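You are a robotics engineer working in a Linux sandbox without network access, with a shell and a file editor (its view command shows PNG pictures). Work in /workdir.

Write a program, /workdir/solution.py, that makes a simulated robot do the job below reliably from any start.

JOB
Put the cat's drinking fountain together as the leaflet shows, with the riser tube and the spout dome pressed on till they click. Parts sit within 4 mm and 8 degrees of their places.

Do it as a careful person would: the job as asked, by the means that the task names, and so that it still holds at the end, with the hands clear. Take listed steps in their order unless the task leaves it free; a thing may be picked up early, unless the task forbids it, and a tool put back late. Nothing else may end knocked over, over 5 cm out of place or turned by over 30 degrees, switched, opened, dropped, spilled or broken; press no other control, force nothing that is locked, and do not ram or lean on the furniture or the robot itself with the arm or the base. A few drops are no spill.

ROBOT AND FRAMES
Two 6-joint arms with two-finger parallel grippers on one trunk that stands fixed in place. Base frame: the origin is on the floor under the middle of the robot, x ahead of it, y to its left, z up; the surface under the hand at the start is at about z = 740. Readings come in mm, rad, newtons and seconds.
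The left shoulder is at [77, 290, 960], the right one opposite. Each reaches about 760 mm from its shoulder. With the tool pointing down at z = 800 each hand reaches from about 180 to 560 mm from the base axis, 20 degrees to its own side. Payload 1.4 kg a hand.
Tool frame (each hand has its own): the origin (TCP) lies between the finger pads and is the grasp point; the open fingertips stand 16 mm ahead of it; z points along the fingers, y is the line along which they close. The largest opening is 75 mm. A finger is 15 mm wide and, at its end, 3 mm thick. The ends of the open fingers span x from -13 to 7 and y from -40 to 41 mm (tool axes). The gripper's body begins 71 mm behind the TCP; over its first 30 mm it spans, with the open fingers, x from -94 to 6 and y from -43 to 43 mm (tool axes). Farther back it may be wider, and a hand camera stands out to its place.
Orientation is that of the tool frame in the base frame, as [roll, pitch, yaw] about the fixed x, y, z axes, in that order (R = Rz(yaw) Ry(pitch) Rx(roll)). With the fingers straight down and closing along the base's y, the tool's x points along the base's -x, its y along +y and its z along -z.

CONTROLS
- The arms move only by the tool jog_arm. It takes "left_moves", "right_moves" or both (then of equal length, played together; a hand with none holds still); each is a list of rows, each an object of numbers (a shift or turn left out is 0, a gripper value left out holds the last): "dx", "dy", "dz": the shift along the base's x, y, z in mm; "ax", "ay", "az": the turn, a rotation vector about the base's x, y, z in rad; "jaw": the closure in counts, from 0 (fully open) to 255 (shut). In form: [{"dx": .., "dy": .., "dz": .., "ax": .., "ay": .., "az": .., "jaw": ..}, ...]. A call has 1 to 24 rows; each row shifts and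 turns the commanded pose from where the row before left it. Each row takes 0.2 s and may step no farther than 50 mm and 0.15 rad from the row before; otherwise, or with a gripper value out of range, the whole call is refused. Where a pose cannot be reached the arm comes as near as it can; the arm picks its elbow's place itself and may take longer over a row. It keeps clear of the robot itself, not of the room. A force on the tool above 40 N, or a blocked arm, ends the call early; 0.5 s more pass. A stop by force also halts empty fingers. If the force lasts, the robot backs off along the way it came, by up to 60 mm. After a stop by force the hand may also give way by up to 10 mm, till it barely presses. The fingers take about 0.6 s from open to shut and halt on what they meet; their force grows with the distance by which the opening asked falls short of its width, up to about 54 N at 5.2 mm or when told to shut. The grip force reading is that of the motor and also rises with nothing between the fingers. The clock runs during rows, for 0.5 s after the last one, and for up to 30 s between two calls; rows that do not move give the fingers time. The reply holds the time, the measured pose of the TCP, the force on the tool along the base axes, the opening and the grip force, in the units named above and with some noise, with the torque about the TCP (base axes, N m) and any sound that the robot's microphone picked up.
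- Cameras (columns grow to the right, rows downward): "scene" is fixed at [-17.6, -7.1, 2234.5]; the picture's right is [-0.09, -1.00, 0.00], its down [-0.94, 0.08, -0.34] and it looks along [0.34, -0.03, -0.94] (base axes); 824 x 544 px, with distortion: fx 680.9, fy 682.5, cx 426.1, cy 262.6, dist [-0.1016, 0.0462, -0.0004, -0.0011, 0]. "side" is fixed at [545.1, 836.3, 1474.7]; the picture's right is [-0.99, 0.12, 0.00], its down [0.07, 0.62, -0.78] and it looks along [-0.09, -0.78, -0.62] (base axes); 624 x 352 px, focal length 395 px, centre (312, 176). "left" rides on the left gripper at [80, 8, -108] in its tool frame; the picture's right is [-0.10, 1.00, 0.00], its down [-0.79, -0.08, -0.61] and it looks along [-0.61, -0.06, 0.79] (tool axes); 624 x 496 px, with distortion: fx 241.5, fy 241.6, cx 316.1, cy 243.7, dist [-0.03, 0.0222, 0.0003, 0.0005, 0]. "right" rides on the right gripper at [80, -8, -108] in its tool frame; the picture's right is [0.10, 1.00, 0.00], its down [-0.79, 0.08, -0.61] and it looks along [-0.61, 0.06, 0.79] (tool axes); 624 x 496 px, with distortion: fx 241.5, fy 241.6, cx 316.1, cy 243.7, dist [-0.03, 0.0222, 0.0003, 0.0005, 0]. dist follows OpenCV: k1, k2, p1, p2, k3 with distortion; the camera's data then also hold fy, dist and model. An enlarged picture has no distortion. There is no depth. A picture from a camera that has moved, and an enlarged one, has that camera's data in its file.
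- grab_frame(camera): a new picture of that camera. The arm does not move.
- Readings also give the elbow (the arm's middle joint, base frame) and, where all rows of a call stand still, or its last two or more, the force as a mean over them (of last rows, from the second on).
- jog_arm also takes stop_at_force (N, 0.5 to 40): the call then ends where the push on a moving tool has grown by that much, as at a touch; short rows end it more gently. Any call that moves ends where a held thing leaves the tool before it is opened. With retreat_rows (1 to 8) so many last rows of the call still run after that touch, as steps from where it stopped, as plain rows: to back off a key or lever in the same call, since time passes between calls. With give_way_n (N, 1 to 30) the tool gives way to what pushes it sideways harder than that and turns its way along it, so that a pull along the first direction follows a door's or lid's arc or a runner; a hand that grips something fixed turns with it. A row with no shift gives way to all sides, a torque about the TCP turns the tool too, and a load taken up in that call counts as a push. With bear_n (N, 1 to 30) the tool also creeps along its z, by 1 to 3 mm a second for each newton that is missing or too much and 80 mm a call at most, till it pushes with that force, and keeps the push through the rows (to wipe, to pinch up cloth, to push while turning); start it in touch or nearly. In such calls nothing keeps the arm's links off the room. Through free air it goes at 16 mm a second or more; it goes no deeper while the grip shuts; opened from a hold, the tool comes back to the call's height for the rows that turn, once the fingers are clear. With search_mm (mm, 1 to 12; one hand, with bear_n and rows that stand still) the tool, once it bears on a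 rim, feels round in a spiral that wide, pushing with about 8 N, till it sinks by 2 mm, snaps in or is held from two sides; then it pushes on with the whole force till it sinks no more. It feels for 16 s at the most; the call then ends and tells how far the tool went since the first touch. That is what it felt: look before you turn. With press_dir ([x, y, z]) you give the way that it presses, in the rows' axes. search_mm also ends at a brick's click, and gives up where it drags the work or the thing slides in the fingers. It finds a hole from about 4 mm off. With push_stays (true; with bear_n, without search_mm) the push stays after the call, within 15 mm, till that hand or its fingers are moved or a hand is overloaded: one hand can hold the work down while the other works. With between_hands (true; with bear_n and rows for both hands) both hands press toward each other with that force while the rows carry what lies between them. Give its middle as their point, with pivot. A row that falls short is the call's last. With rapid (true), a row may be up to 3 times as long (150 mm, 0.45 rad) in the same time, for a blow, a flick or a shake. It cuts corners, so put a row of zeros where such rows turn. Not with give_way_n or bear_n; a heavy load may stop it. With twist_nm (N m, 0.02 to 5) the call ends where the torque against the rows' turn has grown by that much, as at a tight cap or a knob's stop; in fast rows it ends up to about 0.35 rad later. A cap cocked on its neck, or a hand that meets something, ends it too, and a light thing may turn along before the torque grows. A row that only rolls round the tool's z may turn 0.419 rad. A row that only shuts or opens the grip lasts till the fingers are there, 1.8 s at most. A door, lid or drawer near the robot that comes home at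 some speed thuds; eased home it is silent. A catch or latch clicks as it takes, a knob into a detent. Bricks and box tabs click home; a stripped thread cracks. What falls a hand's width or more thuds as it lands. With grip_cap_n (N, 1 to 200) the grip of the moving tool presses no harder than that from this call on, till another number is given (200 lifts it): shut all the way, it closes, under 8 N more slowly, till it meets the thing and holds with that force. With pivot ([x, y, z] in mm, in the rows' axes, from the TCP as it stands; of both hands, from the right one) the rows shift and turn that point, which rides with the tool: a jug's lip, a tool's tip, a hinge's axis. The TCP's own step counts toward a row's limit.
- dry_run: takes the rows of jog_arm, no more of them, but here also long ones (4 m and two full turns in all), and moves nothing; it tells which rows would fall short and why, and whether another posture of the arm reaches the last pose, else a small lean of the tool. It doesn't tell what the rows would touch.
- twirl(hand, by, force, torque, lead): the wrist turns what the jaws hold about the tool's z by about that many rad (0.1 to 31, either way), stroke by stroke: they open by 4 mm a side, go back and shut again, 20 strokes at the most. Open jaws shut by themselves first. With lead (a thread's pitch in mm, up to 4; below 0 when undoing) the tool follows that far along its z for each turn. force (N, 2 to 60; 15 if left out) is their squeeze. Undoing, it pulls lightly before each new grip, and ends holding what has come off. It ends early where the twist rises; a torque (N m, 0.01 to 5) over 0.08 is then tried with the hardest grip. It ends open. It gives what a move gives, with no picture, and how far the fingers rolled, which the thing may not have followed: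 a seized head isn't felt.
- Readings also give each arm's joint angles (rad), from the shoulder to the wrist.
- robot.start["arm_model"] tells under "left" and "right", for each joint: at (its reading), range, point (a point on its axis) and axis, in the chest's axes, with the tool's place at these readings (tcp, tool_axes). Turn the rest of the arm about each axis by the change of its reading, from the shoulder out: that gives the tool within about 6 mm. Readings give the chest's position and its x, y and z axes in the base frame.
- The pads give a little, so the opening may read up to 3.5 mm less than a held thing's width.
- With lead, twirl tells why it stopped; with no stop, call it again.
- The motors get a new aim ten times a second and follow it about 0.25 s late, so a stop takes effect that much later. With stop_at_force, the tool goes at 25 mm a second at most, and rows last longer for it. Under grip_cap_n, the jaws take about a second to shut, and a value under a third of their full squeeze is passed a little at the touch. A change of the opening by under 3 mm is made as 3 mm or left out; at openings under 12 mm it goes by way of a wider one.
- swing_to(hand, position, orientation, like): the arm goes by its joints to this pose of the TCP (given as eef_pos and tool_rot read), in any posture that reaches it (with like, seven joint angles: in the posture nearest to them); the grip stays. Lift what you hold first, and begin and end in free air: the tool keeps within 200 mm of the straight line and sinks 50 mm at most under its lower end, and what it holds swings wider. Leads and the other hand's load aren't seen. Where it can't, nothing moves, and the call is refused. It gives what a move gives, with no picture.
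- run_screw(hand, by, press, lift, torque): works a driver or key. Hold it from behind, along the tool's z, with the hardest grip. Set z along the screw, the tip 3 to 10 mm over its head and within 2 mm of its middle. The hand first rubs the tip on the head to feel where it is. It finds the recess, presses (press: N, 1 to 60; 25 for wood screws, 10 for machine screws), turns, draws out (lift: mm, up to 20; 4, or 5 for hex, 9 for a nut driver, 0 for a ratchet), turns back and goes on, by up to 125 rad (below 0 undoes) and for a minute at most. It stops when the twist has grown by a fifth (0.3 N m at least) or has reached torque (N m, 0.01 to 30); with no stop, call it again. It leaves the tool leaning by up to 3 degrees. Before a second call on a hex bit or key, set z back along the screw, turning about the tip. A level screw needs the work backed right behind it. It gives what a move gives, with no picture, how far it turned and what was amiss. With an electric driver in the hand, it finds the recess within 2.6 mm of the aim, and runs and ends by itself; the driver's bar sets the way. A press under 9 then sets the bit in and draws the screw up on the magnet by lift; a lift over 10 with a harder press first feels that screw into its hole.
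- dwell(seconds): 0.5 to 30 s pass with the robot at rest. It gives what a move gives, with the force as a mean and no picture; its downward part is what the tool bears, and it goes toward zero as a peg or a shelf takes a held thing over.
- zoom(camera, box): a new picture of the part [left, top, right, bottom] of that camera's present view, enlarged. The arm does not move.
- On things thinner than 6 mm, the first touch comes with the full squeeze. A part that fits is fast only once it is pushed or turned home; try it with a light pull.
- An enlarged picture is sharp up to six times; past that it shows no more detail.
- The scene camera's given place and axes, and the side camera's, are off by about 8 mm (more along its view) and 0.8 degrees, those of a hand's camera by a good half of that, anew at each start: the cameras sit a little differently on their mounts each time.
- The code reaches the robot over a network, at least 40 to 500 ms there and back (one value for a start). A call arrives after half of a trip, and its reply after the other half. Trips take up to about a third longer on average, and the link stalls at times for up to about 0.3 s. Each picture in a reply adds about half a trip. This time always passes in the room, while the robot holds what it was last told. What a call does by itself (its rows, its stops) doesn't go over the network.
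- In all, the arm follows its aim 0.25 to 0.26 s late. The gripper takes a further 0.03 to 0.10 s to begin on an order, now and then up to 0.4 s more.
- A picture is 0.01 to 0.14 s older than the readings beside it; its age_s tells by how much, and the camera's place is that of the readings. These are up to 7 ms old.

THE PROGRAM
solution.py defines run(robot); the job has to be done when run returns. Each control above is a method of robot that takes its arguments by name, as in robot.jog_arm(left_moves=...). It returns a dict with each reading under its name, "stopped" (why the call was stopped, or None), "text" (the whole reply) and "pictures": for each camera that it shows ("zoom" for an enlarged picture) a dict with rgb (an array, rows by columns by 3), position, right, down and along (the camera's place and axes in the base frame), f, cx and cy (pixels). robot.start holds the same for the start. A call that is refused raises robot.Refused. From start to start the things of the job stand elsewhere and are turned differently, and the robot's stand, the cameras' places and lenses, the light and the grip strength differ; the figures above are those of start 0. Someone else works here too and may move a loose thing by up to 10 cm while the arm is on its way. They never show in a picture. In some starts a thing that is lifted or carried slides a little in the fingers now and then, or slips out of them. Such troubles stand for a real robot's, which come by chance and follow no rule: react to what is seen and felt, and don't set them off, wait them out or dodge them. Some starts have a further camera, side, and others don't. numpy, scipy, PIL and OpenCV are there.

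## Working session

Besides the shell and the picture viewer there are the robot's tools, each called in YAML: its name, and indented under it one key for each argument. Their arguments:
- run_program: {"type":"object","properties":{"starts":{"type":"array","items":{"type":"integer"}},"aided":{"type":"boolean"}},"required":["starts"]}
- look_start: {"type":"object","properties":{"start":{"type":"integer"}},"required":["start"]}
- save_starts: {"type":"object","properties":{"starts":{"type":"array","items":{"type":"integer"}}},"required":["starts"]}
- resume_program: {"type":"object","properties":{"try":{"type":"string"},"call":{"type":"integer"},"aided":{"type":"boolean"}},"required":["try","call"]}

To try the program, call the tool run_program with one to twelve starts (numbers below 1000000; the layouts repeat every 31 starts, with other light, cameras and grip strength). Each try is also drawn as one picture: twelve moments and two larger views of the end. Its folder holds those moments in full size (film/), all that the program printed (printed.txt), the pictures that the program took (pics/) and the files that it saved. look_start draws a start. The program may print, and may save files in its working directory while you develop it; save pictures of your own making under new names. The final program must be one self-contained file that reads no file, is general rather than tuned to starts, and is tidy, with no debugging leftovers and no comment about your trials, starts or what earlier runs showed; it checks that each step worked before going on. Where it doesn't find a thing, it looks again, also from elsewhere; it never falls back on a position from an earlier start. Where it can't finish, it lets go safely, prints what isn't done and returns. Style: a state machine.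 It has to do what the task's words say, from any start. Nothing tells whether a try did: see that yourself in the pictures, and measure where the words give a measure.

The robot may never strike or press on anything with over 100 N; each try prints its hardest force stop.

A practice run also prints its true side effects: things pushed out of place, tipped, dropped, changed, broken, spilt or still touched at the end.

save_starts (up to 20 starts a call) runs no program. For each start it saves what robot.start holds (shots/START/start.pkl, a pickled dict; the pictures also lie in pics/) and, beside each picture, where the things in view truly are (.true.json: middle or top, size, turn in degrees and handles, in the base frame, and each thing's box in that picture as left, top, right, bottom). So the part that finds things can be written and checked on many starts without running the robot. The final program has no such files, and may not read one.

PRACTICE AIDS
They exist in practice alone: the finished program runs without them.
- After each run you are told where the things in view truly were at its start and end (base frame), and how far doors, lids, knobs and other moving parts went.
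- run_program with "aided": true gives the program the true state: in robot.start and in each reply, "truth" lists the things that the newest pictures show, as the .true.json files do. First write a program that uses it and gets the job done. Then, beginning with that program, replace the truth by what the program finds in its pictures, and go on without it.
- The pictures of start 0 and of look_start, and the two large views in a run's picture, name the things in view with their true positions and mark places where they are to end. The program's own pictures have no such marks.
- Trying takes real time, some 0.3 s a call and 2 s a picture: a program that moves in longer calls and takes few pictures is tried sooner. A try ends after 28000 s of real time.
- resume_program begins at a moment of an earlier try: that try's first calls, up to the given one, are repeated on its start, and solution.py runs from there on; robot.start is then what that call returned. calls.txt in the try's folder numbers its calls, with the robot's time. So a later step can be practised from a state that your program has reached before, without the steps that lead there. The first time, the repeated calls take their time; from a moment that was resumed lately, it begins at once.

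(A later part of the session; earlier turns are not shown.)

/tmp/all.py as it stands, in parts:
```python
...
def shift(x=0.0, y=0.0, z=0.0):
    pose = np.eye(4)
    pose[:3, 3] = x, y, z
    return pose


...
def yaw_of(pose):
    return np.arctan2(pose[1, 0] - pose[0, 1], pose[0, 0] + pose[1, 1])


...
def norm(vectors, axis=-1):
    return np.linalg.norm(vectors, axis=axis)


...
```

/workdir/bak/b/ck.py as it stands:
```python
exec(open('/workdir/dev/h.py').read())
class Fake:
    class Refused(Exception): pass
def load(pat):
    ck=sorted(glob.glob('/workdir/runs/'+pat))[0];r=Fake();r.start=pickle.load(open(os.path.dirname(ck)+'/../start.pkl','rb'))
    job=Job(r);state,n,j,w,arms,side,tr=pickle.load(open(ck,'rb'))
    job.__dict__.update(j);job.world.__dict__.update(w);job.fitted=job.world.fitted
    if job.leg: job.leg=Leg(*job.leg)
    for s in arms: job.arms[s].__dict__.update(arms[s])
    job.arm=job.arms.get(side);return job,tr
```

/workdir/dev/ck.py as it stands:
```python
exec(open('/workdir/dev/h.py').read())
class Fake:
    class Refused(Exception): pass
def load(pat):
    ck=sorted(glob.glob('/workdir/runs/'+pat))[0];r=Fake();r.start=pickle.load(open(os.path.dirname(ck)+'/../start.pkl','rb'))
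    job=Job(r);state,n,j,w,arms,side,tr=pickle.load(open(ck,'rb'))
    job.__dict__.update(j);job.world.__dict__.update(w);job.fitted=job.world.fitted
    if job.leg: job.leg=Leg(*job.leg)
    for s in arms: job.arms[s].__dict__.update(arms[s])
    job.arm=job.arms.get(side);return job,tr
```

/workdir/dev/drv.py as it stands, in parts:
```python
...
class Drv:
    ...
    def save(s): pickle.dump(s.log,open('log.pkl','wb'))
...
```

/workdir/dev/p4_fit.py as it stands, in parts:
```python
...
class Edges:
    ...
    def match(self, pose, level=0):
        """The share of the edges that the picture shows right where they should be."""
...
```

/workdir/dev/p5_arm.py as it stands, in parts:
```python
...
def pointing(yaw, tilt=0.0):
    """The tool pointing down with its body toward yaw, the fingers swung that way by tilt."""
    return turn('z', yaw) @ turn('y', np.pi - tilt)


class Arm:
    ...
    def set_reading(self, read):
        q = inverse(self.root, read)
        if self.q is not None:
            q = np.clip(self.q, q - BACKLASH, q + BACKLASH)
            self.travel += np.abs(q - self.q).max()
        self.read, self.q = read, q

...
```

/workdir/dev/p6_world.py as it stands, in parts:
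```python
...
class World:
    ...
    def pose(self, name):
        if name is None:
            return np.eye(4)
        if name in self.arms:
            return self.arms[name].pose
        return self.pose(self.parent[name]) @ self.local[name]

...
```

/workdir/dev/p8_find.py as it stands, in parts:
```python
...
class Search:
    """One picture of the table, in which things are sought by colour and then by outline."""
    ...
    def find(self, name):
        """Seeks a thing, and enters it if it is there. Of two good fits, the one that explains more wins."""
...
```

```bash
cd /workdir; cat dev/p6_world.py
```

```text
# ---------------------------------------------------------------- what is known of the room

SIDES = ('left', 'right')
FRAMES = (*SIDES, 'left drift', 'right drift', 'left camera', 'right camera', 'scene camera', 'fingers', *SHAPES)
JOINT_OFFSET, JOINT_DRIFT = rad([1.5, 1, 1, 2, 2.2, 2.2]), 0.002
FIT_FLOOR = spread(0.12, 0.12)


def skew(v):
    return np.array([[0, -v[2], v[1]], [v[2], 0, -v[0]], [-v[1], v[0], 0]])


class World:
    """A Kalman filter over the joints' errors and all poses. A frame's pose is kept in its parent's
    axes: a loose part's in the room's (parent None), a held part's in the tool's, a fitted part's
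    in the tank's."""

    def __init__(self, robot):
        self.robot = robot
        self.arms = {side: Arm(robot, side) for side in SIDES}
        self.slot = {name: slice(6 * k, 6 * k + 6) for k, name in enumerate(FRAMES)}
        self.cov = np.zeros((6 * len(FRAMES),) * 2)
        self.parent, self.local = dict.fromkeys(SIDES), {}
        self.shapes, self.table = dict(SHAPES), np.array([(350.0, -100), (350, 100), (500, 0)])
        self.fitted = []  # the parts that are in their places
        self.last_seen = {}  # the poses of things that have gone missing
        self.refuted = collections.defaultdict(list)  # the places where a thing only seemed to be
        self.votes = {}  # for things whose turn is in doubt: what speaks for each further right angle
        self.lookouts = []  # where the hands' cameras have looked from since the last part went in
        self.failures = []  # (side, tool pose) where something went wrong
        for side, arm in self.arms.items():
            self.loosen(side, np.diag(JOINT_OFFSET ** 2))
            self.loosen(side + ' drift', np.eye(6) * JOINT_DRIFT ** 2)
            self.settle(side, arm.pose, spread(8, 8))
            self.put(side + ' camera', side, arm.mount, spread(4.5, 0.5))
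        self.put('scene camera', None, camera_pose(robot.start['pictures']['scene']), spread(10, 0.8))

    def things(self):
        """The things whose places are known."""
        return [name for name in SHAPES if name in self.local and (self.parent[name] != 'tank' or 'tank' in self.local)]

    def contents(self, parent):
        return [name for name in SHAPES if name in self.local and self.parent[name] == parent]

    def pose(self, name):
        if name is None:
            return np.eye(4)
        if name in self.arms:
            return self.arms[name].pose
        return self.pose(self.parent[name]) @ self.local[name]

    def put(self, name, parent, local, cov):
        self.parent[name], self.local[name] = parent, local
        self.votes.pop(name, None)
        self.cov[self.slot[name]] = self.cov[:, self.slot[name]] = 0
        self.loosen(name, cov)

    def hand_over(self, name, parent, cov):
        """Gives a thing another parent, where it is; it may move by cov as it changes over."""
        change = np.eye(len(self.cov))
        change[self.slot[name]] = np.kron(np.eye(2), self.pose(parent)[:3, :3].T) @ self.relative(name, parent)[0]
        self.cov = change @ self.cov @ change.T
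        self.parent[name], self.local[name] = parent, inv(self.pose(parent)) @ self.pose(name)
        self.loosen(name, cov)

    def loosen(self, name, cov):
        self.cov[self.slot[name], self.slot[name]] += cov

    def forget(self, name):
        if name in self.things():
            self.last_seen[name] = self.pose(name)
        self.local.pop(name, None)

    def refute(self, name):
        self.refuted[name].append(self.local.pop(name)[:2, 3])

    def whole(self, name):
        """A thing's shape with all that is in it."""
        shape = SHAPES[name]
        for part in self.contents(name):
            shape = shape.joined(SHAPES[part], self.local[part])
        return shape

    def mark_table(self):
        """Where things have stood, there is table."""
        for name in self.contents(None):
            footprint = apply(self.pose(name), underside(SHAPES[name].corners, 999))
            self.table = np.concatenate([self.table, footprint[:, :2]])

    def slopes(self, name, point):
        """How a frame moves at this point of the room with each number of the state."""
        slopes = np.zeros((6, len(self.cov)))
        while name not in (None, *SIDES):
            axes, lever = self.pose(self.parent[name])[:3, :3], point - self.pose(name)[:3, 3]
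            slopes[:, self.slot[name]] = np.block([[axes, -skew(lever) @ axes], [0 * axes, axes]])
            name = self.parent[name]
        if name in SIDES:
            arm = self.arms[name]
            joints = arm.slopes(apply(inv(arm.pose), point), arm.q)
            slopes[:, self.slot[name]] = slopes[:, self.slot[name + ' drift']] = joints
        return slopes

    def relative(self, name, other):
        """The slopes and the covariance of a frame's pose as seen from another."""
        point = self.pose(name)[:3, 3]
        slopes = self.slopes(name, point) - self.slopes(other, point)
        return slopes, slopes @ self.cov @ slopes.T + spread(0.02, 0.01)

    def learn(self, name, camera, fit):
        """Takes in a fit that was made with this filter's pose and covariance as its prior."""
        pull = (fit.info + np.linalg.inv(self.relative(name, camera)[1])) @ between(self.pose(name), fit.pose)
        damp = np.linalg.inv(np.eye(6) + fit.info @ FIT_FLOOR)
        self.update(name, camera, damp @ fit.info, damp @ pull)

    def settle(self, name, pose, cov):
        """Takes in that a thing rests at a pose, as its parent sees it, give or take cov."""
        info = np.linalg.inv(cov)
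        self.update(name, self.parent[name], info, info @ between(self.pose(name), pose))

    def update(self, name, other, info, pull):
        slopes, cov = self.relative(name, other)
        gain = self.cov @ slopes.T @ np.linalg.inv(np.eye(6) + info @ cov)
        step = gain @ pull
        self.cov -= gain @ info @ slopes @ self.cov
        self.cov = (self.cov + self.cov.T) / 2
        for side, arm in self.arms.items():
            arm.offset += step[self.slot[side]]
            arm.drift += step[self.slot[side + ' drift']]
        for frame in self.local:
            self.local[frame] = nudge(self.local[frame], step[self.slot[frame]])

    def age(self, side):
        """As an arm travels, the drift of its joints gives way to a new one."""
        arm, name = self.arms[side], side + ' drift'
        kept, arm.travel = np.exp(-arm.travel / 0.2), 0.0
        arm.drift *= kept
        self.cov[self.slot[name]] *= kept
        self.cov[:, self.slot[name]] *= kept
        self.loosen(name, np.eye(6) * (1 - kept ** 2) * JOINT_DRIFT ** 2)

    # ------------------------------------------------------------ pictures

    def pixels(self, source, points):
        """Where points of the room show in the plain picture of 'left', 'right' or 'scene'."""
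        lens = self.robot.start['pictures'][source]
        seen = apply(inv(self.pose(source + ' camera')), points)
        rays = np.clip(seen[:, :2] / np.maximum(seen[:, 2:], 1), -1.5, 1.5)
        square = (rays ** 2).sum(1, keepdims=True)
        bend = lens.get('dist', (0, 0))
        return rays * (1 + bend[0] * square + bend[1] * square ** 2) * lens['f'] + (lens['cx'], lens['cy'])

    def view(self, source, points, margin):
        """An enlarged picture of these points and margin mm around them."""
        lens = self.robot.start['pictures'][source]
        size = np.array(lens['rgb'].shape[1::-1])
        pixels = self.pixels(source, points)
        border = margin * lens['f'] / norm(points - self.pose(source + ' camera')[:3, 3]).min()
        low, high = np.clip(pixels.min(0) - border, 0, size), np.clip(pixels.max(0) + border, 0, size)
        half = size / 2 * max(((high - low) / size).max(), 1 / 6)
        middle = np.clip((low + high) / 2, half, size - half)
        box = np.r_[middle - half, middle + half].round().astype(int).tolist()
        picture = self.robot.zoom(camera=source, box=box)['pictures']['zoom']
        if source in self.arms:
            arm = self.arms[source]
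            arm.set_reading(camera_pose(picture) @ inv(arm.mount))
            self.age(source)
        return View(picture, self.pose(source + ' camera'))

    def corners(self, names):
        return np.concatenate([apply(self.pose(name), SHAPES[name].corners) for name in names])

    def screen(self, name, points, view):
        """The triangles that may hide a thing that lies within these points."""
        pixels = view.project(points)
        low, high = pixels.min(0) - 40, pixels.max(0) + 40
        faces = [TRUNK, *(arm.faces() for arm in self.arms.values())]
        for other in self.things():
            pixels = view.project(self.corners([other]))
            if other != name and (pixels.max(0) > low).all() and (pixels.min(0) < high).all():
                faces.append(apply(self.pose(other), self.shapes[other].faces))
        return np.concatenate(faces)

    def measure(self, name, source, view):
        """Fits a thing in a view, and learns from the fit if it is a good one. A poor fit is tried
        again as if the thing had been nudged."""
        camera = source + ' camera'
        view.pose = self.pose(camera)
        screen = self.screen(name, self.corners([name]), view)

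        def attempt(spin=0.0):
            pose = self.pose(name) @ turn('z', spin)
            return locate(view, self.shapes[name], pose, self.relative(name, camera)[1], screen)

        fit = attempt()
        if name in self.votes and fit.share > 0.4:
            fit = self.vote(name, [fit] + [attempt(k * np.pi / 2) for k in range(1, len(self.votes[name]))])
        if fit.match < 0.58 and fit.share > (0.45 if self.parent[name] else 0.2) and name not in self.fitted:
            before = self.cov.copy()
            self.loosen(name, spread(7, 7) if self.parent[name] else standing_doubt(name, self.pose(name), 10, 8))
            other = attempt()
            if other.match > max(fit.match + 0.1, 0.45):
                fit = other
            else:
                self.cov = before
        if fit.is_good:
            self.learn(name, camera, fit)
        return fit

    def vote(self, name, fits):
        """Turns a thing by as many right angles as its fits so far speak for, and gives that fit."""
        votes = self.votes[name] + fits[0].share * np.array([fit.match for fit in fits])
        best = votes.argmax()
        self.local[name] = self.local[name] @ turn('z', best * np.pi / 2)
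        self.votes[name] = np.roll(votes, -best)
        if votes[best] - np.sort(votes)[-2] > 0.2:
            del self.votes[name]
        return fits[best]

    def look(self, source, names, framed, margin=5.0):
        """Takes a picture of the framed things, and fits the named ones. Gives the fits by name."""
        if source in self.arms:
            self.age(source)
        doubt = max(np.trace(self.relative(name, source + ' camera')[1][:3, :3]) for name in framed)
        view = self.view(source, self.corners(framed), margin + 2 * np.sqrt(doubt))
        return {name: self.measure(name, source, view) for name in names
                if name in framed or view.contains(view.project(self.corners([name]))).any()}

    def calibrate(self, side):
        """Finds how the hand's camera sits, from where the fingers show. Gives the match."""
        arm, camera = self.arms[side], side + ' camera'
        shape = Shape(finger_solids(arm.opening), (), (-0.6, -0.3, -0.1), 2.0, shaded=False)
        view = self.view(side, apply(arm.pose, shape.corners[shape.corners[:, 2] > -45]), 12)
        self.put('fingers', side, np.eye(4), spread(0.05, 0.05))
        fit = locate(view, shape, arm.pose, self.relative('fingers', camera)[1], apply(arm.pose, HAND_BODY))
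        if fit.match > 0.35:
            self.learn('fingers', camera, fit)
        return fit.match
```

```bash
cd /workdir; ls runs/033_start50/ov | grep id0; cat dev/ov.py; python - <<'P'
from PIL import Image
import glob
fs=sorted(glob.glob('/workdir/runs/033_start50/ov/id01[5-8]_riser.jpeg'))+['/workdir/runs/033_start50/ov/047.jpg','/workdir/runs/033_start50/ov/018.jpg']
W=Image.new('RGB',(1500,700))
for k,f in enumerate(fs):
    im=Image.open(f);im.thumbnail((500,350));W.paste(im,(500*(k%3),350*(k//3)))
W.save('/tmp/m.png')
P
```

```text
id012_cover.jpeg
id013_foam.jpeg
id014_dome.jpeg
id015_riser.jpeg
id016_riser.jpeg
id017_riser.jpeg
id018_riser.jpeg
id019_tank.jpeg
id020_tank.jpeg
id021_tank.jpeg
id022_deck.jpeg
id023_plate.jpeg
id024_filter.jpeg
id025_filter.jpeg
id026_filter.jpeg
id027_stand.jpeg
id028_pump.jpeg
id029_pump.jpeg
id030_pump.jpeg
id031_pump.jpeg
import sys,glob
from PIL import Image,ImageDraw
items=[]
for a in sys.argv[1:]:
    if '_' in a and not a.endswith('g'): run=glob.glob('/workdir/runs/%s'%a)[0];continue
    if a.isdigit():
        fs=sorted(glob.glob(run+'/ov/*.jpg'),key=lambda f:abs(int(f.split('/')[-1][:-4])-int(a)));items.append(fs[0])
    else: items.append(glob.glob(run+'/'+a)[0])
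cols=min(3,len(items)) if len(items)!=4 else 2;rows=(len(items)+cols-1)//cols
w,h=(624,496) if cols<3 else (480,382)
W=Image.new('RGB',(cols*w,rows*h))
for k,f in enumerate(items):
    im=Image.open(f);im.thumbnail((w,h));ImageDraw.Draw(im).text((4,4),'/'.join(f.split('/')[3::2]),fill=(255,255,0));W.paste(im,((k%cols)*w,(k//cols)*h))
W.save('/tmp/m.png')
```

View /tmp/m.png

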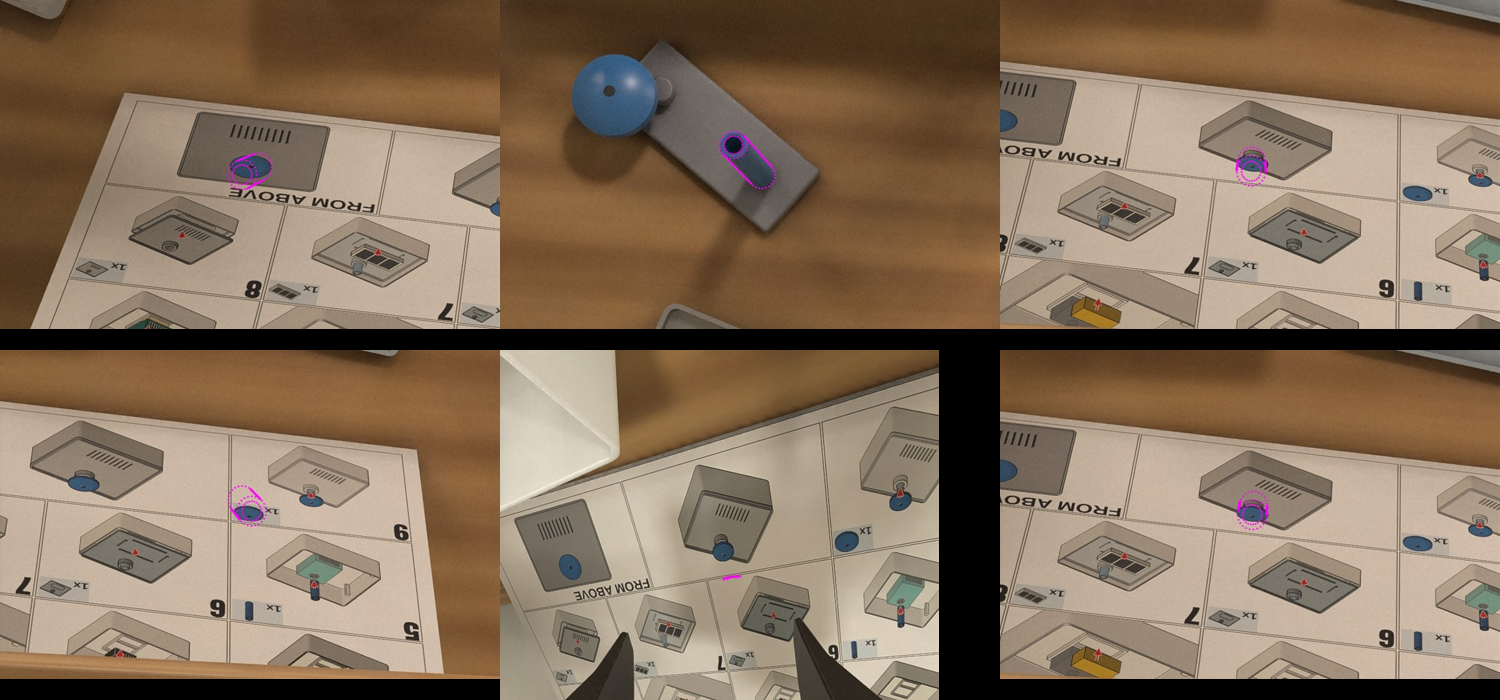

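```bash
cd /workdir; grep -n -B14 -A6 "passed its limit" runs/033_start50/log.txt | cut -c1-220 | head -40; grep -n -B12 -A3 "passed its limit" runs/033_start37/log.txt | grep -v " see " | cut -c1-220 | head -50; grep -h "passed its limit" runs/02[5-9]*/log.txt | grep '^  #' | cut -c1-120 | head -20
```

```text
135-  #91 see left pump m=0.54 sh=0.86 d=[ 0.2  0.0 -0.2  0.1  0.1  0.1] sd=[0.8 0.8 0.4 0.5 0.5 1.3] 0.5s
136-== #91 t=163 real=347 accept pump true c=[393.0, -8.0, 767.0] yaw=89.0 tilt=0 z=[744.0, 790.0] | est [396.4  -3.1 744.2] yaw 89.4 lean 0.3
137-== #91 t=163 real=347 choose pump true c=[393.0, -8.0, 767.0] yaw=89.0 tilt=0 z=[744.0, 790.0] | est [396.3  -3.1 744.3] yaw 89.4 lean 0.3
138-== #91 t=163 real=347 plan foam 
139-== #91 t=163 real=347 approach foam 
140-  #93 see left tank m=0.82 sh=0.42 d=[ 1.3  0.8 -0.9  0.1 -0.0  0.2] sd=[1.6 1.3 1.3 0.2 0.2 0.3] 0.3s
141-  #93 see left deck m=0.80 sh=0.85 d=[ 0.1 -0.3  0.4  0.1 -0.0 -0.1] sd=[0.6 0.8 0.6 0.2 0.2 0.2] 0.1s
142-  #93 see left foam m=0.79 sh=1.00 d=[ 0.2  0.0 -0.0 -0.0 -0.2  0.0] sd=[0.3 0.3 0.4 0.2 0.2 0.3] 0.0s
143-  #94 move l [ -1.3  -2.7 -27.8  -0.1   0.3  -0.3] -> [ 3.2  0.5  1.9 -0.0 -0.6  0.2] F [-0.3  0.7  0.8] calls 1 
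144-== #94 t=172 real=356 take foam true c=[388.0, 145.0, 755.0] yaw=-98.0 tilt=0 z=[740.0, 770.0] | est [390.8 150.2 739.8] yaw 82.7 lean 0.4
145-  #95 see left foam m=0.71 sh=1.00 d=[-0.1 -0.2 -0.2  0.0  0.0 -0.0] sd=[0.9 0.8 0.7 0.3 0.3 0.3] 0.1s
146-  #96 move l [  3.0   0.1 -20.8  -0.1  -0.7   0.1] -> [-1.1  0.6 -1.3 -0.1  0.1 -0.0] F [0.  0.  0.8] calls 1 
147-  #97 move l [-1.1  0.6 -1.3 -0.1  0.1 -0.0] -> [-0.1  1.1 -0.2  0.2  0.1  0.1] F [-0.6 -0.6  0. ] calls 1 
148-  #98 see left foam m=0.59 sh=1.00 d=[ 0.3 -0.2 -0.0  0.0 -0.0 -0.0] sd=[0.9 0.7 0.7 0.2 0.3 0.3] 0.1s
149:  #99 left {} F [-0.6, 0.4, 0.1] op 24.6 42.2 | stops so far: 1, the hardest at 40 N stopped in row 3 (left hand): the force on the tool passed its limit at 40 N (the readings are from after the stop); the commanded 
150:!! setback stopped in row 3 (left hand): the force on the tool passed its limit at 40 N (the readings are from after the stop); the commanded pose is now the measured one
151-== #99 t=177 real=363 recover foam true c=[390.0, 144.0, 755.0] yaw=-98.0 tilt=0 z=[740.0, 771.0] | est [390.8 150.2 739.7] yaw 82.6 lean 0.4
152-  #100 left {} F [0.4, 0.3, 0.0] op 23.7 54.5 | stops so far: 1, the hardest at 40 N
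153-  #101 left {} F [0.9, 0.6, 0.9] op 52.5 0.1 | stops so far: 1, the hardest at 40 N
154-  #102 left {} F [-0.1, 0.0, -2.1] op 52.5 0.0 | stops so far: 1, the hardest at 40 N
155-  #102 move l [  0.0   0.0 125.3   0.0   0.0   0.0] -> [ 1.2  1.4  0.9 -0.1 -0.1  0.3] F [-0.1  0.  -2.1] calls 1 
156-== #102 t=183 real=370 survey foam 
154-== #99 t=174 real=347 choose pump true c=[394.0, 12.0, 767.0] yaw=156.0 tilt=0 z=[744.0, 790.0] | est [383.5  10.2 745.5] yaw 155.0 lean 0.4
155-== #99 t=174 real=347 plan foam 
156-== #99 t=174 real=347 approach foam 
161-  #102 move l [ -1.2  -2.3 -30.8  -0.3   0.3  -0.2] -> [ 2.2  1.1  1.5  0.2 -0.3  0.3] F [-0.4  1.1  0.3] calls 1 
162-== #102 t=182 real=356 take foam true c=[416.0, 215.0, 755.0] yaw=-98.0 tilt=0 z=[740.0, 770.0] | est [409.4 214.4 739.8] yaw 81.5 lean 0.3
164-  #104 move l [  2.5   0.9 -21.0   0.1  -0.4   0.4] -> [ 1.5  0.4 -0.2 -0.0 -0.3  0.1] F [-0.2  0.5  0.2] calls 1 
166:  #106 left {} F [-0.9, -0.2, 1.5] op 24.0 40.1 | stops so far: 1, the hardest at 40 N stopped in row 3 (left hand): the force on the tool passed its limit at 40 N (the readings are from after the stop); the commande
167:!! setback stopped in row 3 (left hand): the force on the tool passed its limit at 40 N (the readings are from after the stop); the commanded pose is now the measured one
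168-== #106 t=185 real=362 recover foam true c=[416.0, 214.0, 755.0] yaw=-99.0 tilt=1 z=[740.0, 771.0] | est [410.3 213.8 739.5] yaw 81.6 lean 0.3
169-  #107 left {} F [-0.9, -0.5, 0.1] op 24.0 49.5 | stops so far: 1, the hardest at 40 N
170-  #108 left {} F [-1.1, -0.1, -0.1] op 53.1 0.0 | stops so far: 1, the hardest at 40 N
--
192-  #113 left {} F [-0.5, 0.1, 0.8] op 64.0 0.1 | stops so far: 1, the hardest at 40 N
196-  #115 left {} F [0.4, -0.3, 0.2] op 64.0 0.1 | stops so far: 1, the hardest at 40 N
197-  #115 move l [  1.5  -2.0 -26.5  -0.1  -0.5  -0.0] -> [ 0.1 -0.8 -0.0 -0.1 -0.2  0.0] F [ 0.4 -0.3  0.2] calls 1 
198-== #115 t=200 real=380 take foam true c=[416.0, 214.0, 755.0] yaw=-99.0 tilt=0 z=[740.0, 770.0] | est [409.8 213.3 739.4] yaw 81.2 lean 0.6
200-  #117 left {} F [0.2, -0.5, 0.7] op 64.0 0.1 | stops so far: 1, the hardest at 40 N
201-  #117 move l [ -0.2  -1.2 -22.3  -0.3  -0.2  -0.1] -> [ 0.5  0.4 -0.7  0.3 -0.2  0.2] F [ 0.2 -0.5  0.7] calls 1 
203-  !! TRUTH moved foam [416.0, 214.0, 755.0] -99.0 -> [424.0, 209.0, 762.0] -99.0 #119
204:  #119 left {} F [0.0, 0.0, 1.0] op 23.7 52.1 | stops so far: 2, the hardest at 40 N stopped in row 4 (left hand): the force on the tool passed its limit at 40 N (the readings are from after the stop); the commanded 
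205:!! setback stopped in row 4 (left hand): the force on the tool passed its limit at 40 N (the readings are from after the stop); the commanded pose is now the measured one
206-== #119 t=204 real=387 recover foam true c=[424.0, 209.0, 762.0] yaw=-99.0 tilt=3 z=[746.0, 779.0] | est [409.8 213.3 739.3] yaw 81.2 lean 0.6
207-  !! TRUTH moved foam [424.0, 209.0, 762.0] -99.0 -> [422.0, 210.0, 757.0] -99.0 #120
208-  #120 left {} F [0.4, -0.1, 0.1] op 23.7 52.5 | stops so far: 2, the hardest at 40 N
  #179 right {} F [-0.1, 0.2, 0.4] op 23.8 58.1 | stops so far: 1, the hardest at 40 N stopped in row 5 (right hand): th
  #186 left {} F [-0.2, -1.0, -0.2] op 25.9 23.7 | stops so far: 1, the hardest at 40 N stopped in row 2 (left hand): th
  #185 right {} F [-0.6, -0.3, 2.0] op 23.6 53.3 | stops so far: 1, the hardest at 40 N stopped in row 5 (right hand): t
```

```bash
cd /workdir; cat dev/p5_arm.py; cat dev/lost.py
```

```text
# ---------------------------------------------------------------- the arms

UPPER, FORE, FORE_BEND, WRIST = 264.0, np.hypot(60, 245), np.arctan2(60, 245), 74.0
WRIST_TO_TCP = np.array([44.0, 0.0, 166.3])
JOINT_LOW = np.array([-2.0, -1.53, FORE_BEND + 0.12, -1.53, -1.53, -2.055])
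JOINT_HIGH = np.array([2.0, 2.05, 3.05, 1.53, 1.53, 2.055])
BACKLASH = np.array([0.0028, 0.0007, 0, 0, 0.0008, 0.0006])
JOINT_PLAY = np.array([0.0052, 0.015, 0.01, 0.011, 0.009, 0.0068]) + BACKLASH
JOINT_PACE = np.array([0.07, 0.07, 0.08, 0.08, 0.1, 0.12])
JOINT_STIFFNESS = np.array([70.0, 70.0, 70.0, 14.0, 14.0, 12.0]) * 1000


def forward(root, q):
    fore, hand = q[1] + q[2] - FORE_BEND, q[1] + q[2] + q[3]
    out = 20 + UPPER * np.sin(q[1]) + FORE * np.sin(fore) + WRIST * np.sin(hand)
    up = UPPER * np.cos(q[1]) + FORE * np.cos(fore) + WRIST * np.cos(hand)
    return (flat(*root, q[0]) @ shift(out, 0, up) @ turn('y', hand) @ turn('x', q[4]) @ turn('z', q[5])
            @ shift(*WRIST_TO_TCP))


def inverse(root, poses):
    """Joint angles for any array of tool poses; an arm that falls short is given as straight."""
    axes = poses[..., :3, :3]
    wrist = poses[..., :3, 3] - axes @ WRIST_TO_TCP - root
    swing = np.arctan2(wrist[..., 1], wrist[..., 0])
    c, s = np.cos(swing)[..., None], np.sin(swing)[..., None]
    ahead, aside = c * axes[..., 0, :] + s * axes[..., 1, :], c * axes[..., 1, :] - s * axes[..., 0, :]
    hand = np.arctan2(ahead[..., 2], axes[..., 2, 2]) % (2 * np.pi)
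    out = np.hypot(wrist[..., 0], wrist[..., 1]) - 20 - WRIST * np.sin(hand)
    up = wrist[..., 2] - WRIST * np.cos(hand)
    bend = np.arccos(np.clip((out ** 2 + up ** 2 - UPPER ** 2 - FORE ** 2) / (2 * UPPER * FORE), -1, 1))
    upper = np.arctan2(out, up) - np.arctan2(FORE * np.sin(bend), UPPER + FORE * np.cos(bend))
    return np.stack([swing, upper, bend + FORE_BEND, hand - upper - bend - FORE_BEND,
                     -np.arcsin(np.clip(aside[..., 2], -1, 1)), np.arctan2(aside[..., 0], aside[..., 1])], -1)


def joint_room(q):
    """How far (rad) the nearest joint is from its end; a nearly straight elbow counts as one."""
    return np.minimum(np.minimum(q - JOINT_LOW, JOINT_HIGH - q).min(-1), (q[..., 2] - FORE_BEND - 0.3) / 2)


def pointing(yaw, tilt=0.0):
    """The tool pointing down with its body toward yaw, the fingers swung that way by tilt."""
    return turn('z', yaw) @ turn('y', np.pi - tilt)


class Arm:
    """One arm. Poses given to it and by it are true ones: each joint's reading is put right by a
    lasting offset and a passing drift, both of which the hand's camera has shown. Commands make up
    for the play that friction and backlash give each joint."""

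    def __init__(self, robot, side):
        self.robot, self.side = robot, side
        self.sign = 1 if side == 'left' else -1
        self.root = np.array(robot.start['arm_model'][side]['point'][0], float) * (1, 1, 0)
        self.root += robot.start['chest position']
        self.offset, self.drift, self.sag, self.travel = np.zeros(6), np.zeros(6), np.zeros(6), 0.0
        self.q, self.snapped, self.aim_is_sure = None, False, True
        self.width, self.load = 0.0, (0.0, np.zeros(3))
        self.note(robot.start)
        self.aim = self.read
        self.mount = inv(self.read) @ camera_pose(robot.start['pictures'][side])

    def note(self, reply):
        read = shift(*reply[self.side + '_eef_pos'])
        read[:3, :3] = Rotation.from_euler('xyz', reply[self.side + '_tool_rot']).as_matrix()
        self.set_reading(read)
        self.opening = reply[self.side + '_opening']
        self.force = np.array(reply[self.side + '_wrist_force'])
        self.is_shut = reply[self.side + '_finger_force'] > 10
        self.reply = reply
        self.snapped |= any(sound in reply.get('text', '') for sound in ('snap', 'click'))

    def set_reading(self, read):
        q = inverse(self.root, read)
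        if self.q is not None:
            q = np.clip(self.q, q - BACKLASH, q + BACKLASH)
            self.travel += np.abs(q - self.q).max()
        self.read, self.q = read, q

    def true_pose(self, q):
        return forward(self.root, q + self.offset + self.drift)

    @property
    def pose(self):
        return self.true_pose(self.q)

    def faces(self):
        """Triangles that roughly cover the arm."""
        upper = flat(*self.root, self.q[0]) @ shift(20) @ turn('y', self.q[1])
        fore = upper @ shift(0, 0, UPPER) @ turn('y', self.q[2] - FORE_BEND)
        return np.concatenate([apply(upper, LINK), apply(fore, LINK), apply(self.pose, hand_faces(self.opening))])

    def joints(self, poses):
        """The joint readings at which the tool truly stands at these poses."""
        return inverse(self.root, poses) - self.offset - self.drift

    def send(self, aims, jaw=None, rest=0, **options):
        """Commands these poses, a row or more each. Returns why the arm stopped early, if it did."""
        rows, last = [], self.aim
        for aim in aims:
            step = between(last, aim)
            count = int(max(norm(step[:3]) / 48, norm(step[3:]) / 0.145)) + 1
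            rows += [dict(zip(('dx', 'dy', 'dz', 'ax', 'ay', 'az'), (step / count).tolist()))] * count
            last = aim
        rows += [{'dx': 0.0}] * max(rest, not rows)
        if jaw is not None:
            rows[0] = dict(rows[0], jaw=int(round(np.clip(255 * (1 - jaw / WIDEST), 0, 255))))
        for first in range(0, len(rows), 24):
            self.note(self.robot.jog_arm(**{self.side + '_moves': rows[first:first + 24]}, **options))
            if self.reply['stopped']:
                self.aim, self.aim_is_sure = self.read, False
                return self.reply['stopped']
        self.aim = last
        return None

    def command(self, path, **options):
        """Commands these joint angles, with the lead that the sag and the load call for."""
        path = [np.clip(q + self.bias(q), JOINT_LOW - 0.004, JOINT_HIGH + 0.004) for q in path]
        return self.send([forward(self.root, q) for q in path], **options)

    def bias(self, q):
        weight, point = self.load
        return self.sag + (self.lead_for((0, 0, weight), point, q) if weight else 0)

    def renew_aim(self):
        """After a stop the commanded pose is known only roughly: this sets it anew, in free air."""
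        aim = forward(self.root, self.q + self.bias(self.q))
        try:
            self.note(self.robot.swing_to(hand=self.side, position=aim[:3, 3].tolist(),
                                          orientation=Rotation.from_matrix(aim[:3, :3]).as_euler('xyz').tolist(),
                                          like=list(self.reply[self.side + '_joint angles'])))
        except self.robot.Refused:
            return
        self.aim, self.aim_is_sure = aim, not self.reply['stopped']

    def follow(self, path, free=True, **options):
        """Moves through joint readings, one a row. In free air it learns how far the joints sag."""
        commands, last, way, before = [], self.q, np.zeros(6), self.q
        for q in path:
            moving = np.abs(q - last) > 0.002
            self.q = np.where(moving & ((q - last) * way < 0), last, self.q)
            way = np.where(moving, np.sign(q - last), way)
            last = np.where(moving, q, last)
            commands.append(q + way * JOINT_PLAY)
        stopped = self.command(commands, **options)
        if free and not stopped and self.aim_is_sure:
            lag = inverse(self.root, self.aim) - self.q - way * JOINT_PLAY - self.bias(self.q)
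            if np.abs(lag).max() > 0.09:
                self.aim, self.aim_is_sure = self.read, False
                return 'the arm fell short'
            self.sag += 0.4 * (np.abs(self.q - before) > 0.012) * np.clip(lag, -0.02, 0.02)
        return stopped

    def line(self, target, pace, start=None):
        """Joint readings along the straight way to a true pose, gently begun and ended."""
        start = self.pose if start is None else start
        step = between(start, target)
        count = int(max(norm(step[:3]) / pace, norm(step[3:]) / (0.004 * pace)) * 1.25) + 1
        return self.joints(np.array([nudge(start, step * k) for k in eased(count)]))

    def move(self, target, pace=12.0, **options):
        return self.follow(self.line(target, pace), **options)

    def reach(self, target, pace, point=(0, 0, 0)):
        """Moves to a pose, and again while a point of the tool has come to rest a little off its place."""
        for _ in range(3):
            stopped = self.move(target, pace)
            if stopped or not 1.6 < norm(self.miss(target, point)[:3]) < 16:
                break
        return stopped

    def relax(self, **options):
        """Takes all push off the joints, so that the hand stays where it is."""
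        return self.command([self.q], **options)

    def slopes(self, point, q):
        """How the tool shifts at one of its points, and how it turns, with each joint."""
        poses = np.array([self.true_pose(q + step) for step in np.eye(7, 6) * 1e-5]) @ shift(*point)
        rates = (poses[:6] - poses[6]) / 1e-5
        spins = rates[:, :3, :3] @ poses[6, :3, :3].T
        return np.c_[rates[:, :3, 3], spins[:, (2, 0, 1), (1, 2, 0)]].T

    def miss(self, target, point=(0, 0, 0)):
        return between(self.pose @ shift(*point), target @ shift(*point))

    def lead_for(self, force, point, q):
        """How far the commands must lead the joints for that force (N) at a point of the tool."""
        return self.slopes(point, q)[:3].T @ force / JOINT_STIFFNESS

    def trace(self, stops, pace):
        """Goes through several poses, on a way where it may meet something."""
        lines = [self.line(stop, pace, start) for start, stop in zip([self.pose, *stops], stops)]
        return self.follow(np.concatenate(lines), free=False)

    def wriggle(self, target, radius, angle):
        """Bears down toward a pose while it circles and turns to and fro about the upright, ever wider."""
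        steps = [np.array([radius * np.cos(0.8 * k), radius * np.sin(0.8 * k), 0, 0, 0, angle * np.sin(0.55 * k)])
                 * (k + 4) / 26 for k in range(23)]
        return self.follow(self.joints(np.array([nudge(target, step) for step in steps] + [target])), free=False)

    def press(self, point):
        """Presses straight down with a point of the tool, ever harder, till something snaps or the
        command leads by as much as the robot allows."""
        for force in range(4, 33, 2):
            lead = self.lead_for((0, 0, -force), point, self.q)
            if lead[1] > 0.175 or self.command([self.q + lead], rest=2) or self.snapped:
                break
        return self.command([self.q + lead * k for k in (0.6, 0.3, 0.1)])


def eased(count):
    """Fractions of a way, one a row, that start and end slowly."""
    speed = np.minimum(np.minimum(np.arange(1, count + 1), np.arange(count, 0, -1)), 2.5)
    return np.cumsum(speed) / speed.sum()


exec(open('/workdir/dev/ck.py').read())
import re
def cases(pat='02[7-9]_*'):
    out=[]
    for run in sorted(glob.glob('/workdir/runs/'+pat)):
        seen=False;ev=0;k=0
        cks=sorted(glob.glob(run+'/ck/*.pkl'))
        for l in open(run+'/log.txt'):
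            if l.startswith('== #') and ' recover ' in l: seen=True;ev=int(l.split()[1][1:]);k=0
            m=re.match(r'  #(\d+) IDENT (\w+) (\w+) spot \[(.*?)\] worth (\S+)(.*)',l)
            if m and seen:
                n=int(m[1]);ck=[c for c in cks if int(os.path.basename(c)[:4])<n and 'survey' in c][-1];k+=1
                out.append(dict(run=os.path.basename(run),n=n,source=m[2],name=m[3],spot=np.array(m[4].split(),float),worth=float(m[5]),ck=ck,ev=ev,k=k,old=m[6]))
    return out
def setup(c):
    job,tr=load(c['ck'].split('runs/')[1]);w=job.world;run='/workdir/runs/'+c['run']
    pics=sorted(glob.glob(run+'/pics/*zoom.png'),key=lambda g:int(os.path.basename(g).split('_')[0]))
    k=sum(1 for l in open(run+'/calls.txt') if 'zoom' in l and int(l.split()[0])<=c['n'])-1;f=pics[k]
    def pic(f): return dict(json.load(open(f[:-3]+'json')),rgb=np.array(Image.open(f).convert('RGB')))
    p=pic(f);src=c['source']
    J=[(json.load(open(pics[i][:-3]+'json')),i) for i in range(max(k-25,0),k)]
    wide=pics[-min((round(j['f'],-1),-i) for j,i in J if norm(np.subtract(j['position'],p['position']))<2)[1]]
    if src=='scene':
        for a in w.arms.values(): a.q=None;a.set_reading(shift(PARKS[0][0],a.sign*PARKS[0][1],PARKS[0][2])@pointing(a.sign*PARKS[0][3]))
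    queue=[pic(wide),p]
    w.robot.zoom=lambda **k:{'pictures':{'zoom':queue.pop(0) if len(queue)>1 else queue[0]}}
    if src!='scene':
        a=w.arms[src];a.opening=75;a.set_reading(camera_pose(p)@inv(a.mount))
    w.forget(c['name'])
    s=Search(w,src);view=w.view(src,c['spot'][None],10)
    return job,s,view,tr.get(c['name'])
```

```bash
cd /workdir; cat dev/h.py | head -40; cat > /tmp/t20.py <<'P'
exec(open('/workdir/dev/ck.py').read())
def pic(f): return dict(json.load(open(f[:-3]+'json')),rgb=np.array(Image.open(f).convert('RGB')))
seen=set()
for run in sorted(glob.glob('/workdir/runs/02[5-9]_*')+glob.glob('/workdir/runs/03[03]_*')):
    cks=sorted(glob.glob(run+'/ck/*survey*'))
    st=run.split('_')[-1]
    if not cks or not os.path.basename(cks[0]).startswith('0008') or st in seen: continue
    seen.add(st)
    job,tr=load(cks[0].split('runs/')[1]);w=job.world
    tr=load(sorted(glob.glob(run+'/ck/*choose*'))[0].split('runs/')[1])[1]
    pics=sorted(glob.glob(run+'/pics/*zoom.png'),key=lambda g:int(os.path.basename(g).split('_')[0]))
    for a in w.arms.values(): a.q=None;a.set_reading(shift(PARKS[0][0],a.sign*PARKS[0][1],PARKS[0][2])@pointing(a.sign*PARKS[0][3]))
    p=pic(pics[4]);w.robot.zoom=lambda **k:{'pictures':{'zoom':p}}
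    s=Search(w,'scene');t0=time.time();ok=s.find('leaflet');t=tr.get('leaflet')
    old=[l for l in open(run+'/log.txt') if 'KNOW leaflet' in l]
    print(st,ok,'%.1fs'%(time.time()-t0),t and (t['centre'][:2],t['yaw']),ok and (w.pose('leaflet')[:2,3].round(0),round(deg(yaw_of(w.pose('leaflet'))))),'| old',old[0].split('est')[-1].strip() if old else None,flush=True)
P
OMP_NUM_THREADS=1 python /tmp/t20.py 2>&1 | grep -v "see scene"
```

```text
exec(open('/workdir/dev/dbg.py').read().replace('__file__',"'/workdir/dev/dbg.py'"))
def rpose(r,h):
    T=shift(*r[h+'_eef_pos']);T[:3,:3]=Rotation.from_euler('xyz',r[h+'_tool_rot']).as_matrix();return T
Traceback (most recent call last):
  File "/tmp/t20.py", line 14, in <module>
    s=Search(w,'scene');t0=time.time();ok=s.find('leaflet');t=tr.get('leaflet')
                           ^^^^
NameError: name 'time' is not defined. Did you forget to import 'time'?
```

```bash
cd /workdir; sed -i '1a import time' /tmp/t20.py; OMP_NUM_THREADS=1 python /tmp/t20.py 2>&1 | grep -v "see scene"
```

```text
Traceback (most recent call last):
  File "/tmp/t20.py", line 15, in <module>
    s=Search(w,'scene');t0=time.time();ok=s.find('leaflet');t=tr.get('leaflet')
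                                          ~~~~~~^^^^^^^^^^^
  File "/workdir/dev/p8_find.py", line 244, in find
    return self.find_leaflet()
           ~~~~~~~~~~~~~~~~~^^
  File "/workdir/dev/p8_find.py", line 121, in find_leaflet
    world.measure('leaflet', self.source, view)
    ~~~~~~~~~~~~~^^^^^^^^^^^^^^^^^^^^^^^^^^^^^^
  File "/workdir/dev/p6_world.py", line 206, in measure
    self.learn(name, camera, fit)
    ~~~~~~~~~~^^^^^^^^^^^^^^^^^^^
  File "/workdir/dev/p6_world.py", line 113, in learn
    self.update(name, camera, damp @ fit.info, damp @ pull)
    ~~~~~~~~~~~^^^^^^^^^^^^^^^^^^^^^^^^^^^^^^^^^^^^^^^^^^^^
  File "/workdir/dev/p6_world.py", line 128, in update
    arm.drift += step[self.slot[side + ' drift']]
                      ~~~~~~~~~^^^^^^^^^^^^^^^^^
KeyError: 'left drift'
```

```bash
cd /workdir; sed -i 's/02\[5-9\]/02[8-9]/' /tmp/t20.py; OMP_NUM_THREADS=1 python /tmp/t20.py 2>&1 | grep -v "see scene"
```

```text
start10 True 1.1s ([750.0, 189.0], -86.0) (array([771., 201.]), -86) | old [732.3 212.1 740.3] yaw -84.0 lean 1.6
start11 False 0.6s ([724.0, 39.0], -90.0) False | old [729.2  48.2 740. ] yaw -89.1 lean 0.5
start12 True 1.2s ([770.0, 161.0], -99.0) (array([792., 156.]), -99) | old [774.4 155.1 740.5] yaw -99.6 lean 1.3
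start13 False 1.1s ([826.0, -67.0], -94.0) False | old [836.2 -46.1 740.3] yaw -92.3 lean 0.3
start14 True 0.8s ([767.0, -66.0], -97.0) (array([792., -65.]), -97) | old [769.9 -52.3 740.4] yaw -96.1 lean 1.3
start19 False 0.6s ([743.0, 57.0], -94.0) False | old [747.5  65.3 740.2] yaw -92.9 lean 0.4
start2 True 1.0s ([864.0, 258.0], -90.0) (array([865., 260.]), -90) | old [868.9 260.5 740.1] yaw -89.0 lean 0.6
start3 True 1.0s ([726.0, -22.0], -90.0) (array([770.,  -7.]), -90) | old [729.2 -26.5 740.5] yaw -90.9 lean 1.7
start4 True 0.7s ([855.0, 245.0], -84.0) (array([876., 240.]), -84) | old [855.9 245.3 740.4] yaw -83.9 lean 0.5
start5 True 0.9s ([834.0, 194.0], -100.0) (array([865., 193.]), -100) | old [836.5 175.3 740. ] yaw -100.2 lean 0.7
start6 True 0.7s ([786.0, 198.0], -87.0) (array([801., 193.]), -87) | old [780.7 196.4 739.9] yaw -87.6 lean 0.3
start9 True 0.9s ([705.0, 126.0], -90.0) (array([721., 133.]), -90) | old [712.3 112.3 740.1] yaw -91.8 lean 0.4
start0 True 0.8s ([862.0, 20.0], -79.0) (array([846.,  29.]), -79) | old [859.8  38.  740.1] yaw -77.8 lean 0.1
start1 False 0.6s ([782.0, 123.0], -85.0) False | old [775.8 123.8 740.1] yaw -85.2 lean 0.2
start15 True 0.9s ([864.0, 17.0], -100.0) (array([876.,  14.]), -100) | old [859.2   0.1 740. ] yaw -101.0 lean 0.2
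start16 True 0.7s ([786.0, 95.0], -85.0) (array([806.,  95.]), -86) | old [783.8 100.6 740. ] yaw -84.9 lean 0.9
start17 True 0.8s ([831.0, 62.0], -92.0) (array([848.,  60.]), -92) | old [834.4  63.8 740.6] yaw -92.4 lean 1.4
start18 False 0.8s ([714.0, -8.0], -81.0) False | old [778.9  -7.4 739.8] yaw -92.2 lean 2.1
start7 True 0.8s ([816.0, 112.0], -97.0) (array([839., 103.]), -97) | old [816.2 112.8 740.4] yaw -96.9 lean 0.8
start8 True 1.1s ([773.0, 27.0], -86.0) (array([801.,  23.]), -86) | old [778.1  17.  740.2] yaw -86.9 lean 0.7
start31 True 0.9s ([862.0, 20.0], -79.0) (array([883.,  16.]), -79) | old [855.4  28.9 740.3] yaw -78.5 lean 1.2
start32 True 0.9s ([782.0, 123.0], -85.0) (array([804., 104.]), -86) | old [776.8 123.7 740.4] yaw -84.8 lean 1.2
start33 True 0.8s ([864.0, 258.0], -90.0) (array([862., 276.]), -90) | old [865.2 259.1 740.1] yaw -90.2 lean 0.2
start35 True 1.5s ([855.0, 245.0], -84.0) (array([855., 234.]), -84) | old [851.  240.2 740.4] yaw -84.0 lean 1.3
start36 True 1.1s ([834.0, 194.0], -100.0) (array([857., 191.]), -100) | old [834.  182.5 740.2] yaw -99.3 lean 0.5
start38 True 1.2s ([816.0, 112.0], -97.0) (array([834.,  96.]), -97) | old [812.3 111.6 740.2] yaw -96.5 lean 1.2
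start40 True 1.0s ([705.0, 126.0], -90.0) (array([718., 129.]), -90) | old [704.3 115.8 740.5] yaw -91.4 lean 1.3
start43 True 0.9s ([770.0, 161.0], -99.0) (array([792., 159.]), -98) | old [774.5 157.1 740.2] yaw -99.0 lean 1.5
start44 True 0.9s ([826.0, -67.0], -94.0) (array([847., -64.]), -94) | old [836.3 -48.2 740.4] yaw -91.0 lean 0.5
start46 True 0.8s ([864.0, 17.0], -100.0) (array([894.,   6.]), -100) | old [860.3  -2.7 740.3] yaw -101.0 lean 1.3
start47 True 1.0s ([786.0, 95.0], -85.0) (array([805.,  86.]), -85) | old [785.3  98.9 740.2] yaw -83.8 lean 0.7
start48 True 0.9s ([831.0, 62.0], -92.0) (array([845.,  67.]), -92) | old [833.7  66.7 739.9] yaw -91.8 lean 0.4
start34 True 0.9s ([726.0, -22.0], -90.0) (array([736., -30.]), -91) | old [727.7 -25.6 740. ] yaw -90.7 lean 0.2
start37 True 1.2s ([786.0, 198.0], -87.0) (array([805., 195.]), -86) | old [782.8 196.6 740.2] yaw -87.5 lean 1.5
start39 True 1.1s ([773.0, 27.0], -86.0) (array([798.,  22.]), -86) | old [773.5  15.8 740.3] yaw -87.0 lean 1.3
start41 True 1.0s ([750.0, 189.0], -86.0) (array([759., 182.]), -86) | old [730.4 211.3 740.4] yaw -84.0 lean 1.2
start42 True 0.8s ([724.0, 39.0], -90.0) (array([757.,  43.]), -90) | old [727.8  50.4 740.3] yaw -88.9 lean 1.4
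start45 True 1.0s ([767.0, -66.0], -97.0) (array([781., -64.]), -97) | old [765.3 -55.6 740.3] yaw -96.0 lean 1.5
start49 True 0.7s ([714.0, -8.0], -81.0) (array([699.,  -7.]), -81) | old [713.7   7.9 739.9] yaw -80.4 lean 0.4
start50 True 1.2s ([743.0, 57.0], -94.0) (array([750.,  59.]), -94) | old [745.5  66.4 740. ] yaw -93.0 lean 0.2
start63 True 0.8s ([782.0, 123.0], -85.0) (array([803., 106.]), -86) | old [776.1 120.6 739.9] yaw -85.3 lean 0.1
start64 True 1.0s ([864.0, 258.0], -90.0) (array([862., 253.]), -90) | old [865.4 259.3 740.1] yaw -90.2 lean 0.1
start66 True 0.8s ([855.0, 245.0], -84.0) (array([880., 239.]), -84) | old [851.2 241.8 740.4] yaw -83.9 lean 1.3
start67 True 1.0s ([834.0, 194.0], -100.0) (array([855., 192.]), -99) | old [832.2 182.8 740.3] yaw -100.7 lean 1.4
```

```bash
cd /workdir; cat > /tmp/t21.py <<'P'
import glob,re,collections,numpy as np
D=collections.defaultdict(list);F=collections.defaultdict(list);seen=set()
for run in sorted(glob.glob('/workdir/runs/02[8-9]_*')+glob.glob('/workdir/runs/03[03]_*'),reverse=True):
    st=run.split('_')[-1];L=open(run+'/log.txt').read().split('\n')
    if st in seen or not L[0].startswith('== #0 '): continue
    seen.add(st);tr={}
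    for l in L:
        m=re.match(r'  KNOW (\w+) true c=\[(.*?)\]',l)
        if m and m[1] not in tr: tr[m[1]]=np.array(m[2].split(','),float)
    for l in L:
        if ' choose ' in l: break
        m=re.match(r'  #(\d+) IDENT (\w+) (\w+) spot \[(.*?)\] worth (\S+) \[(.*?)\]',l)
        if m and m[3] in tr:
            p=np.array(m[6].split(),float);ok=np.linalg.norm(p[:2]-tr[m[3]][:2])<35
            (D if ok else F)[m[3]].append((float(m[5]),st[5:],int(m[1])))
for k in D: print(k,'true lowest',sorted(D[k])[:5],'median',np.median([x[0] for x in D[k]]),'\n    false highest',sorted(F[k])[::-1][:5])
P
python /tmp/t21.py
```

```text
cover true lowest [(0.41, '9', 12), (0.67, '34', 12), (0.67, '9', 37), (0.7, '12', 12), (0.73, '67', 12)] median 0.8 
    false highest []
foam true lowest [(0.71, '11', 13), (0.71, '19', 13), (0.72, '49', 13), (0.74, '10', 13), (0.75, '13', 13)] median 0.785 
    false highest [(0.16, '41', 13)]
dome true lowest [(0.65, '37', 14), (0.66, '4', 14), (0.67, '5', 14), (0.71, '49', 14), (0.72, '10', 14)] median 0.78 
    false highest [(0.1, '4', 15)]
riser true lowest [(0.39, '5', 31), (0.45, '5', 16), (0.47, '39', 18), (0.48, '37', 16), (0.49, '19', 16)] median 0.58 
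    false highest [(0.58, '49', 16), (0.53, '50', 17), (0.46, '50', 15), (0.36, '45', 17), (0.36, '19', 15)]
tank true lowest [(0.74, '41', 38), (0.76, '45', 19), (0.8, '10', 20), (0.81, '3', 21), (0.81, '37', 19)] median 0.845 
    false highest [(0.47, '10', 19), (0.3, '9', 18), (0.28, '13', 20), (0.27, '19', 19), (0.26, '41', 20)]
deck true lowest [(0.58, '9', 21), (0.71, '10', 21), (0.72, '66', 21), (0.76, '13', 22), (0.77, '41', 24)] median 0.84 
    false highest [(0.4, '9', 20), (0.25, '9', 23), (0.06, '9', 22)]
plate true lowest [(0.43, '3', 65), (0.49, '3', 24), (0.71, '3', 71), (0.82, '4', 22), (0.83, '12', 23)] median 0.86 
    false highest [(0.2, '3', 64), (0.17, '3', 23), (0.11, '3', 26), (0.11, '11', 24), (0.05, '3', 66)]
filter true lowest [(0.71, '63', 58), (0.8, '3', 47), (0.83, '12', 36), (0.86, '67', 24), (0.87, '13', 37)] median 0.91 
    false highest [(0.42, '10', 23), (0.37, '64', 22), (0.37, '49', 26), (0.36, '63', 25), (0.36, '42', 20)]
stand true lowest [(0.53, '3', 48), (0.6, '45', 25), (0.63, '13', 28), (0.65, '5', 25), (0.69, '39', 24)] median 0.73 
    false highest [(0.39, '3', 33), (0.37, '3', 51), (0.37, '3', 32), (0.36, '3', 31), (0.35, '3', 50)]
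pump true lowest [(0.54, '50', 28), (0.58, '45', 29), (0.59, '10', 26), (0.6, '3', 36), (0.61, '11', 29)] median 0.6950000000000001 
    false highest [(0.42, '49', 31), (0.38, '11', 32), (0.37, '45', 31), (0.34, '41', 31), (0.31, '50', 31)]
```

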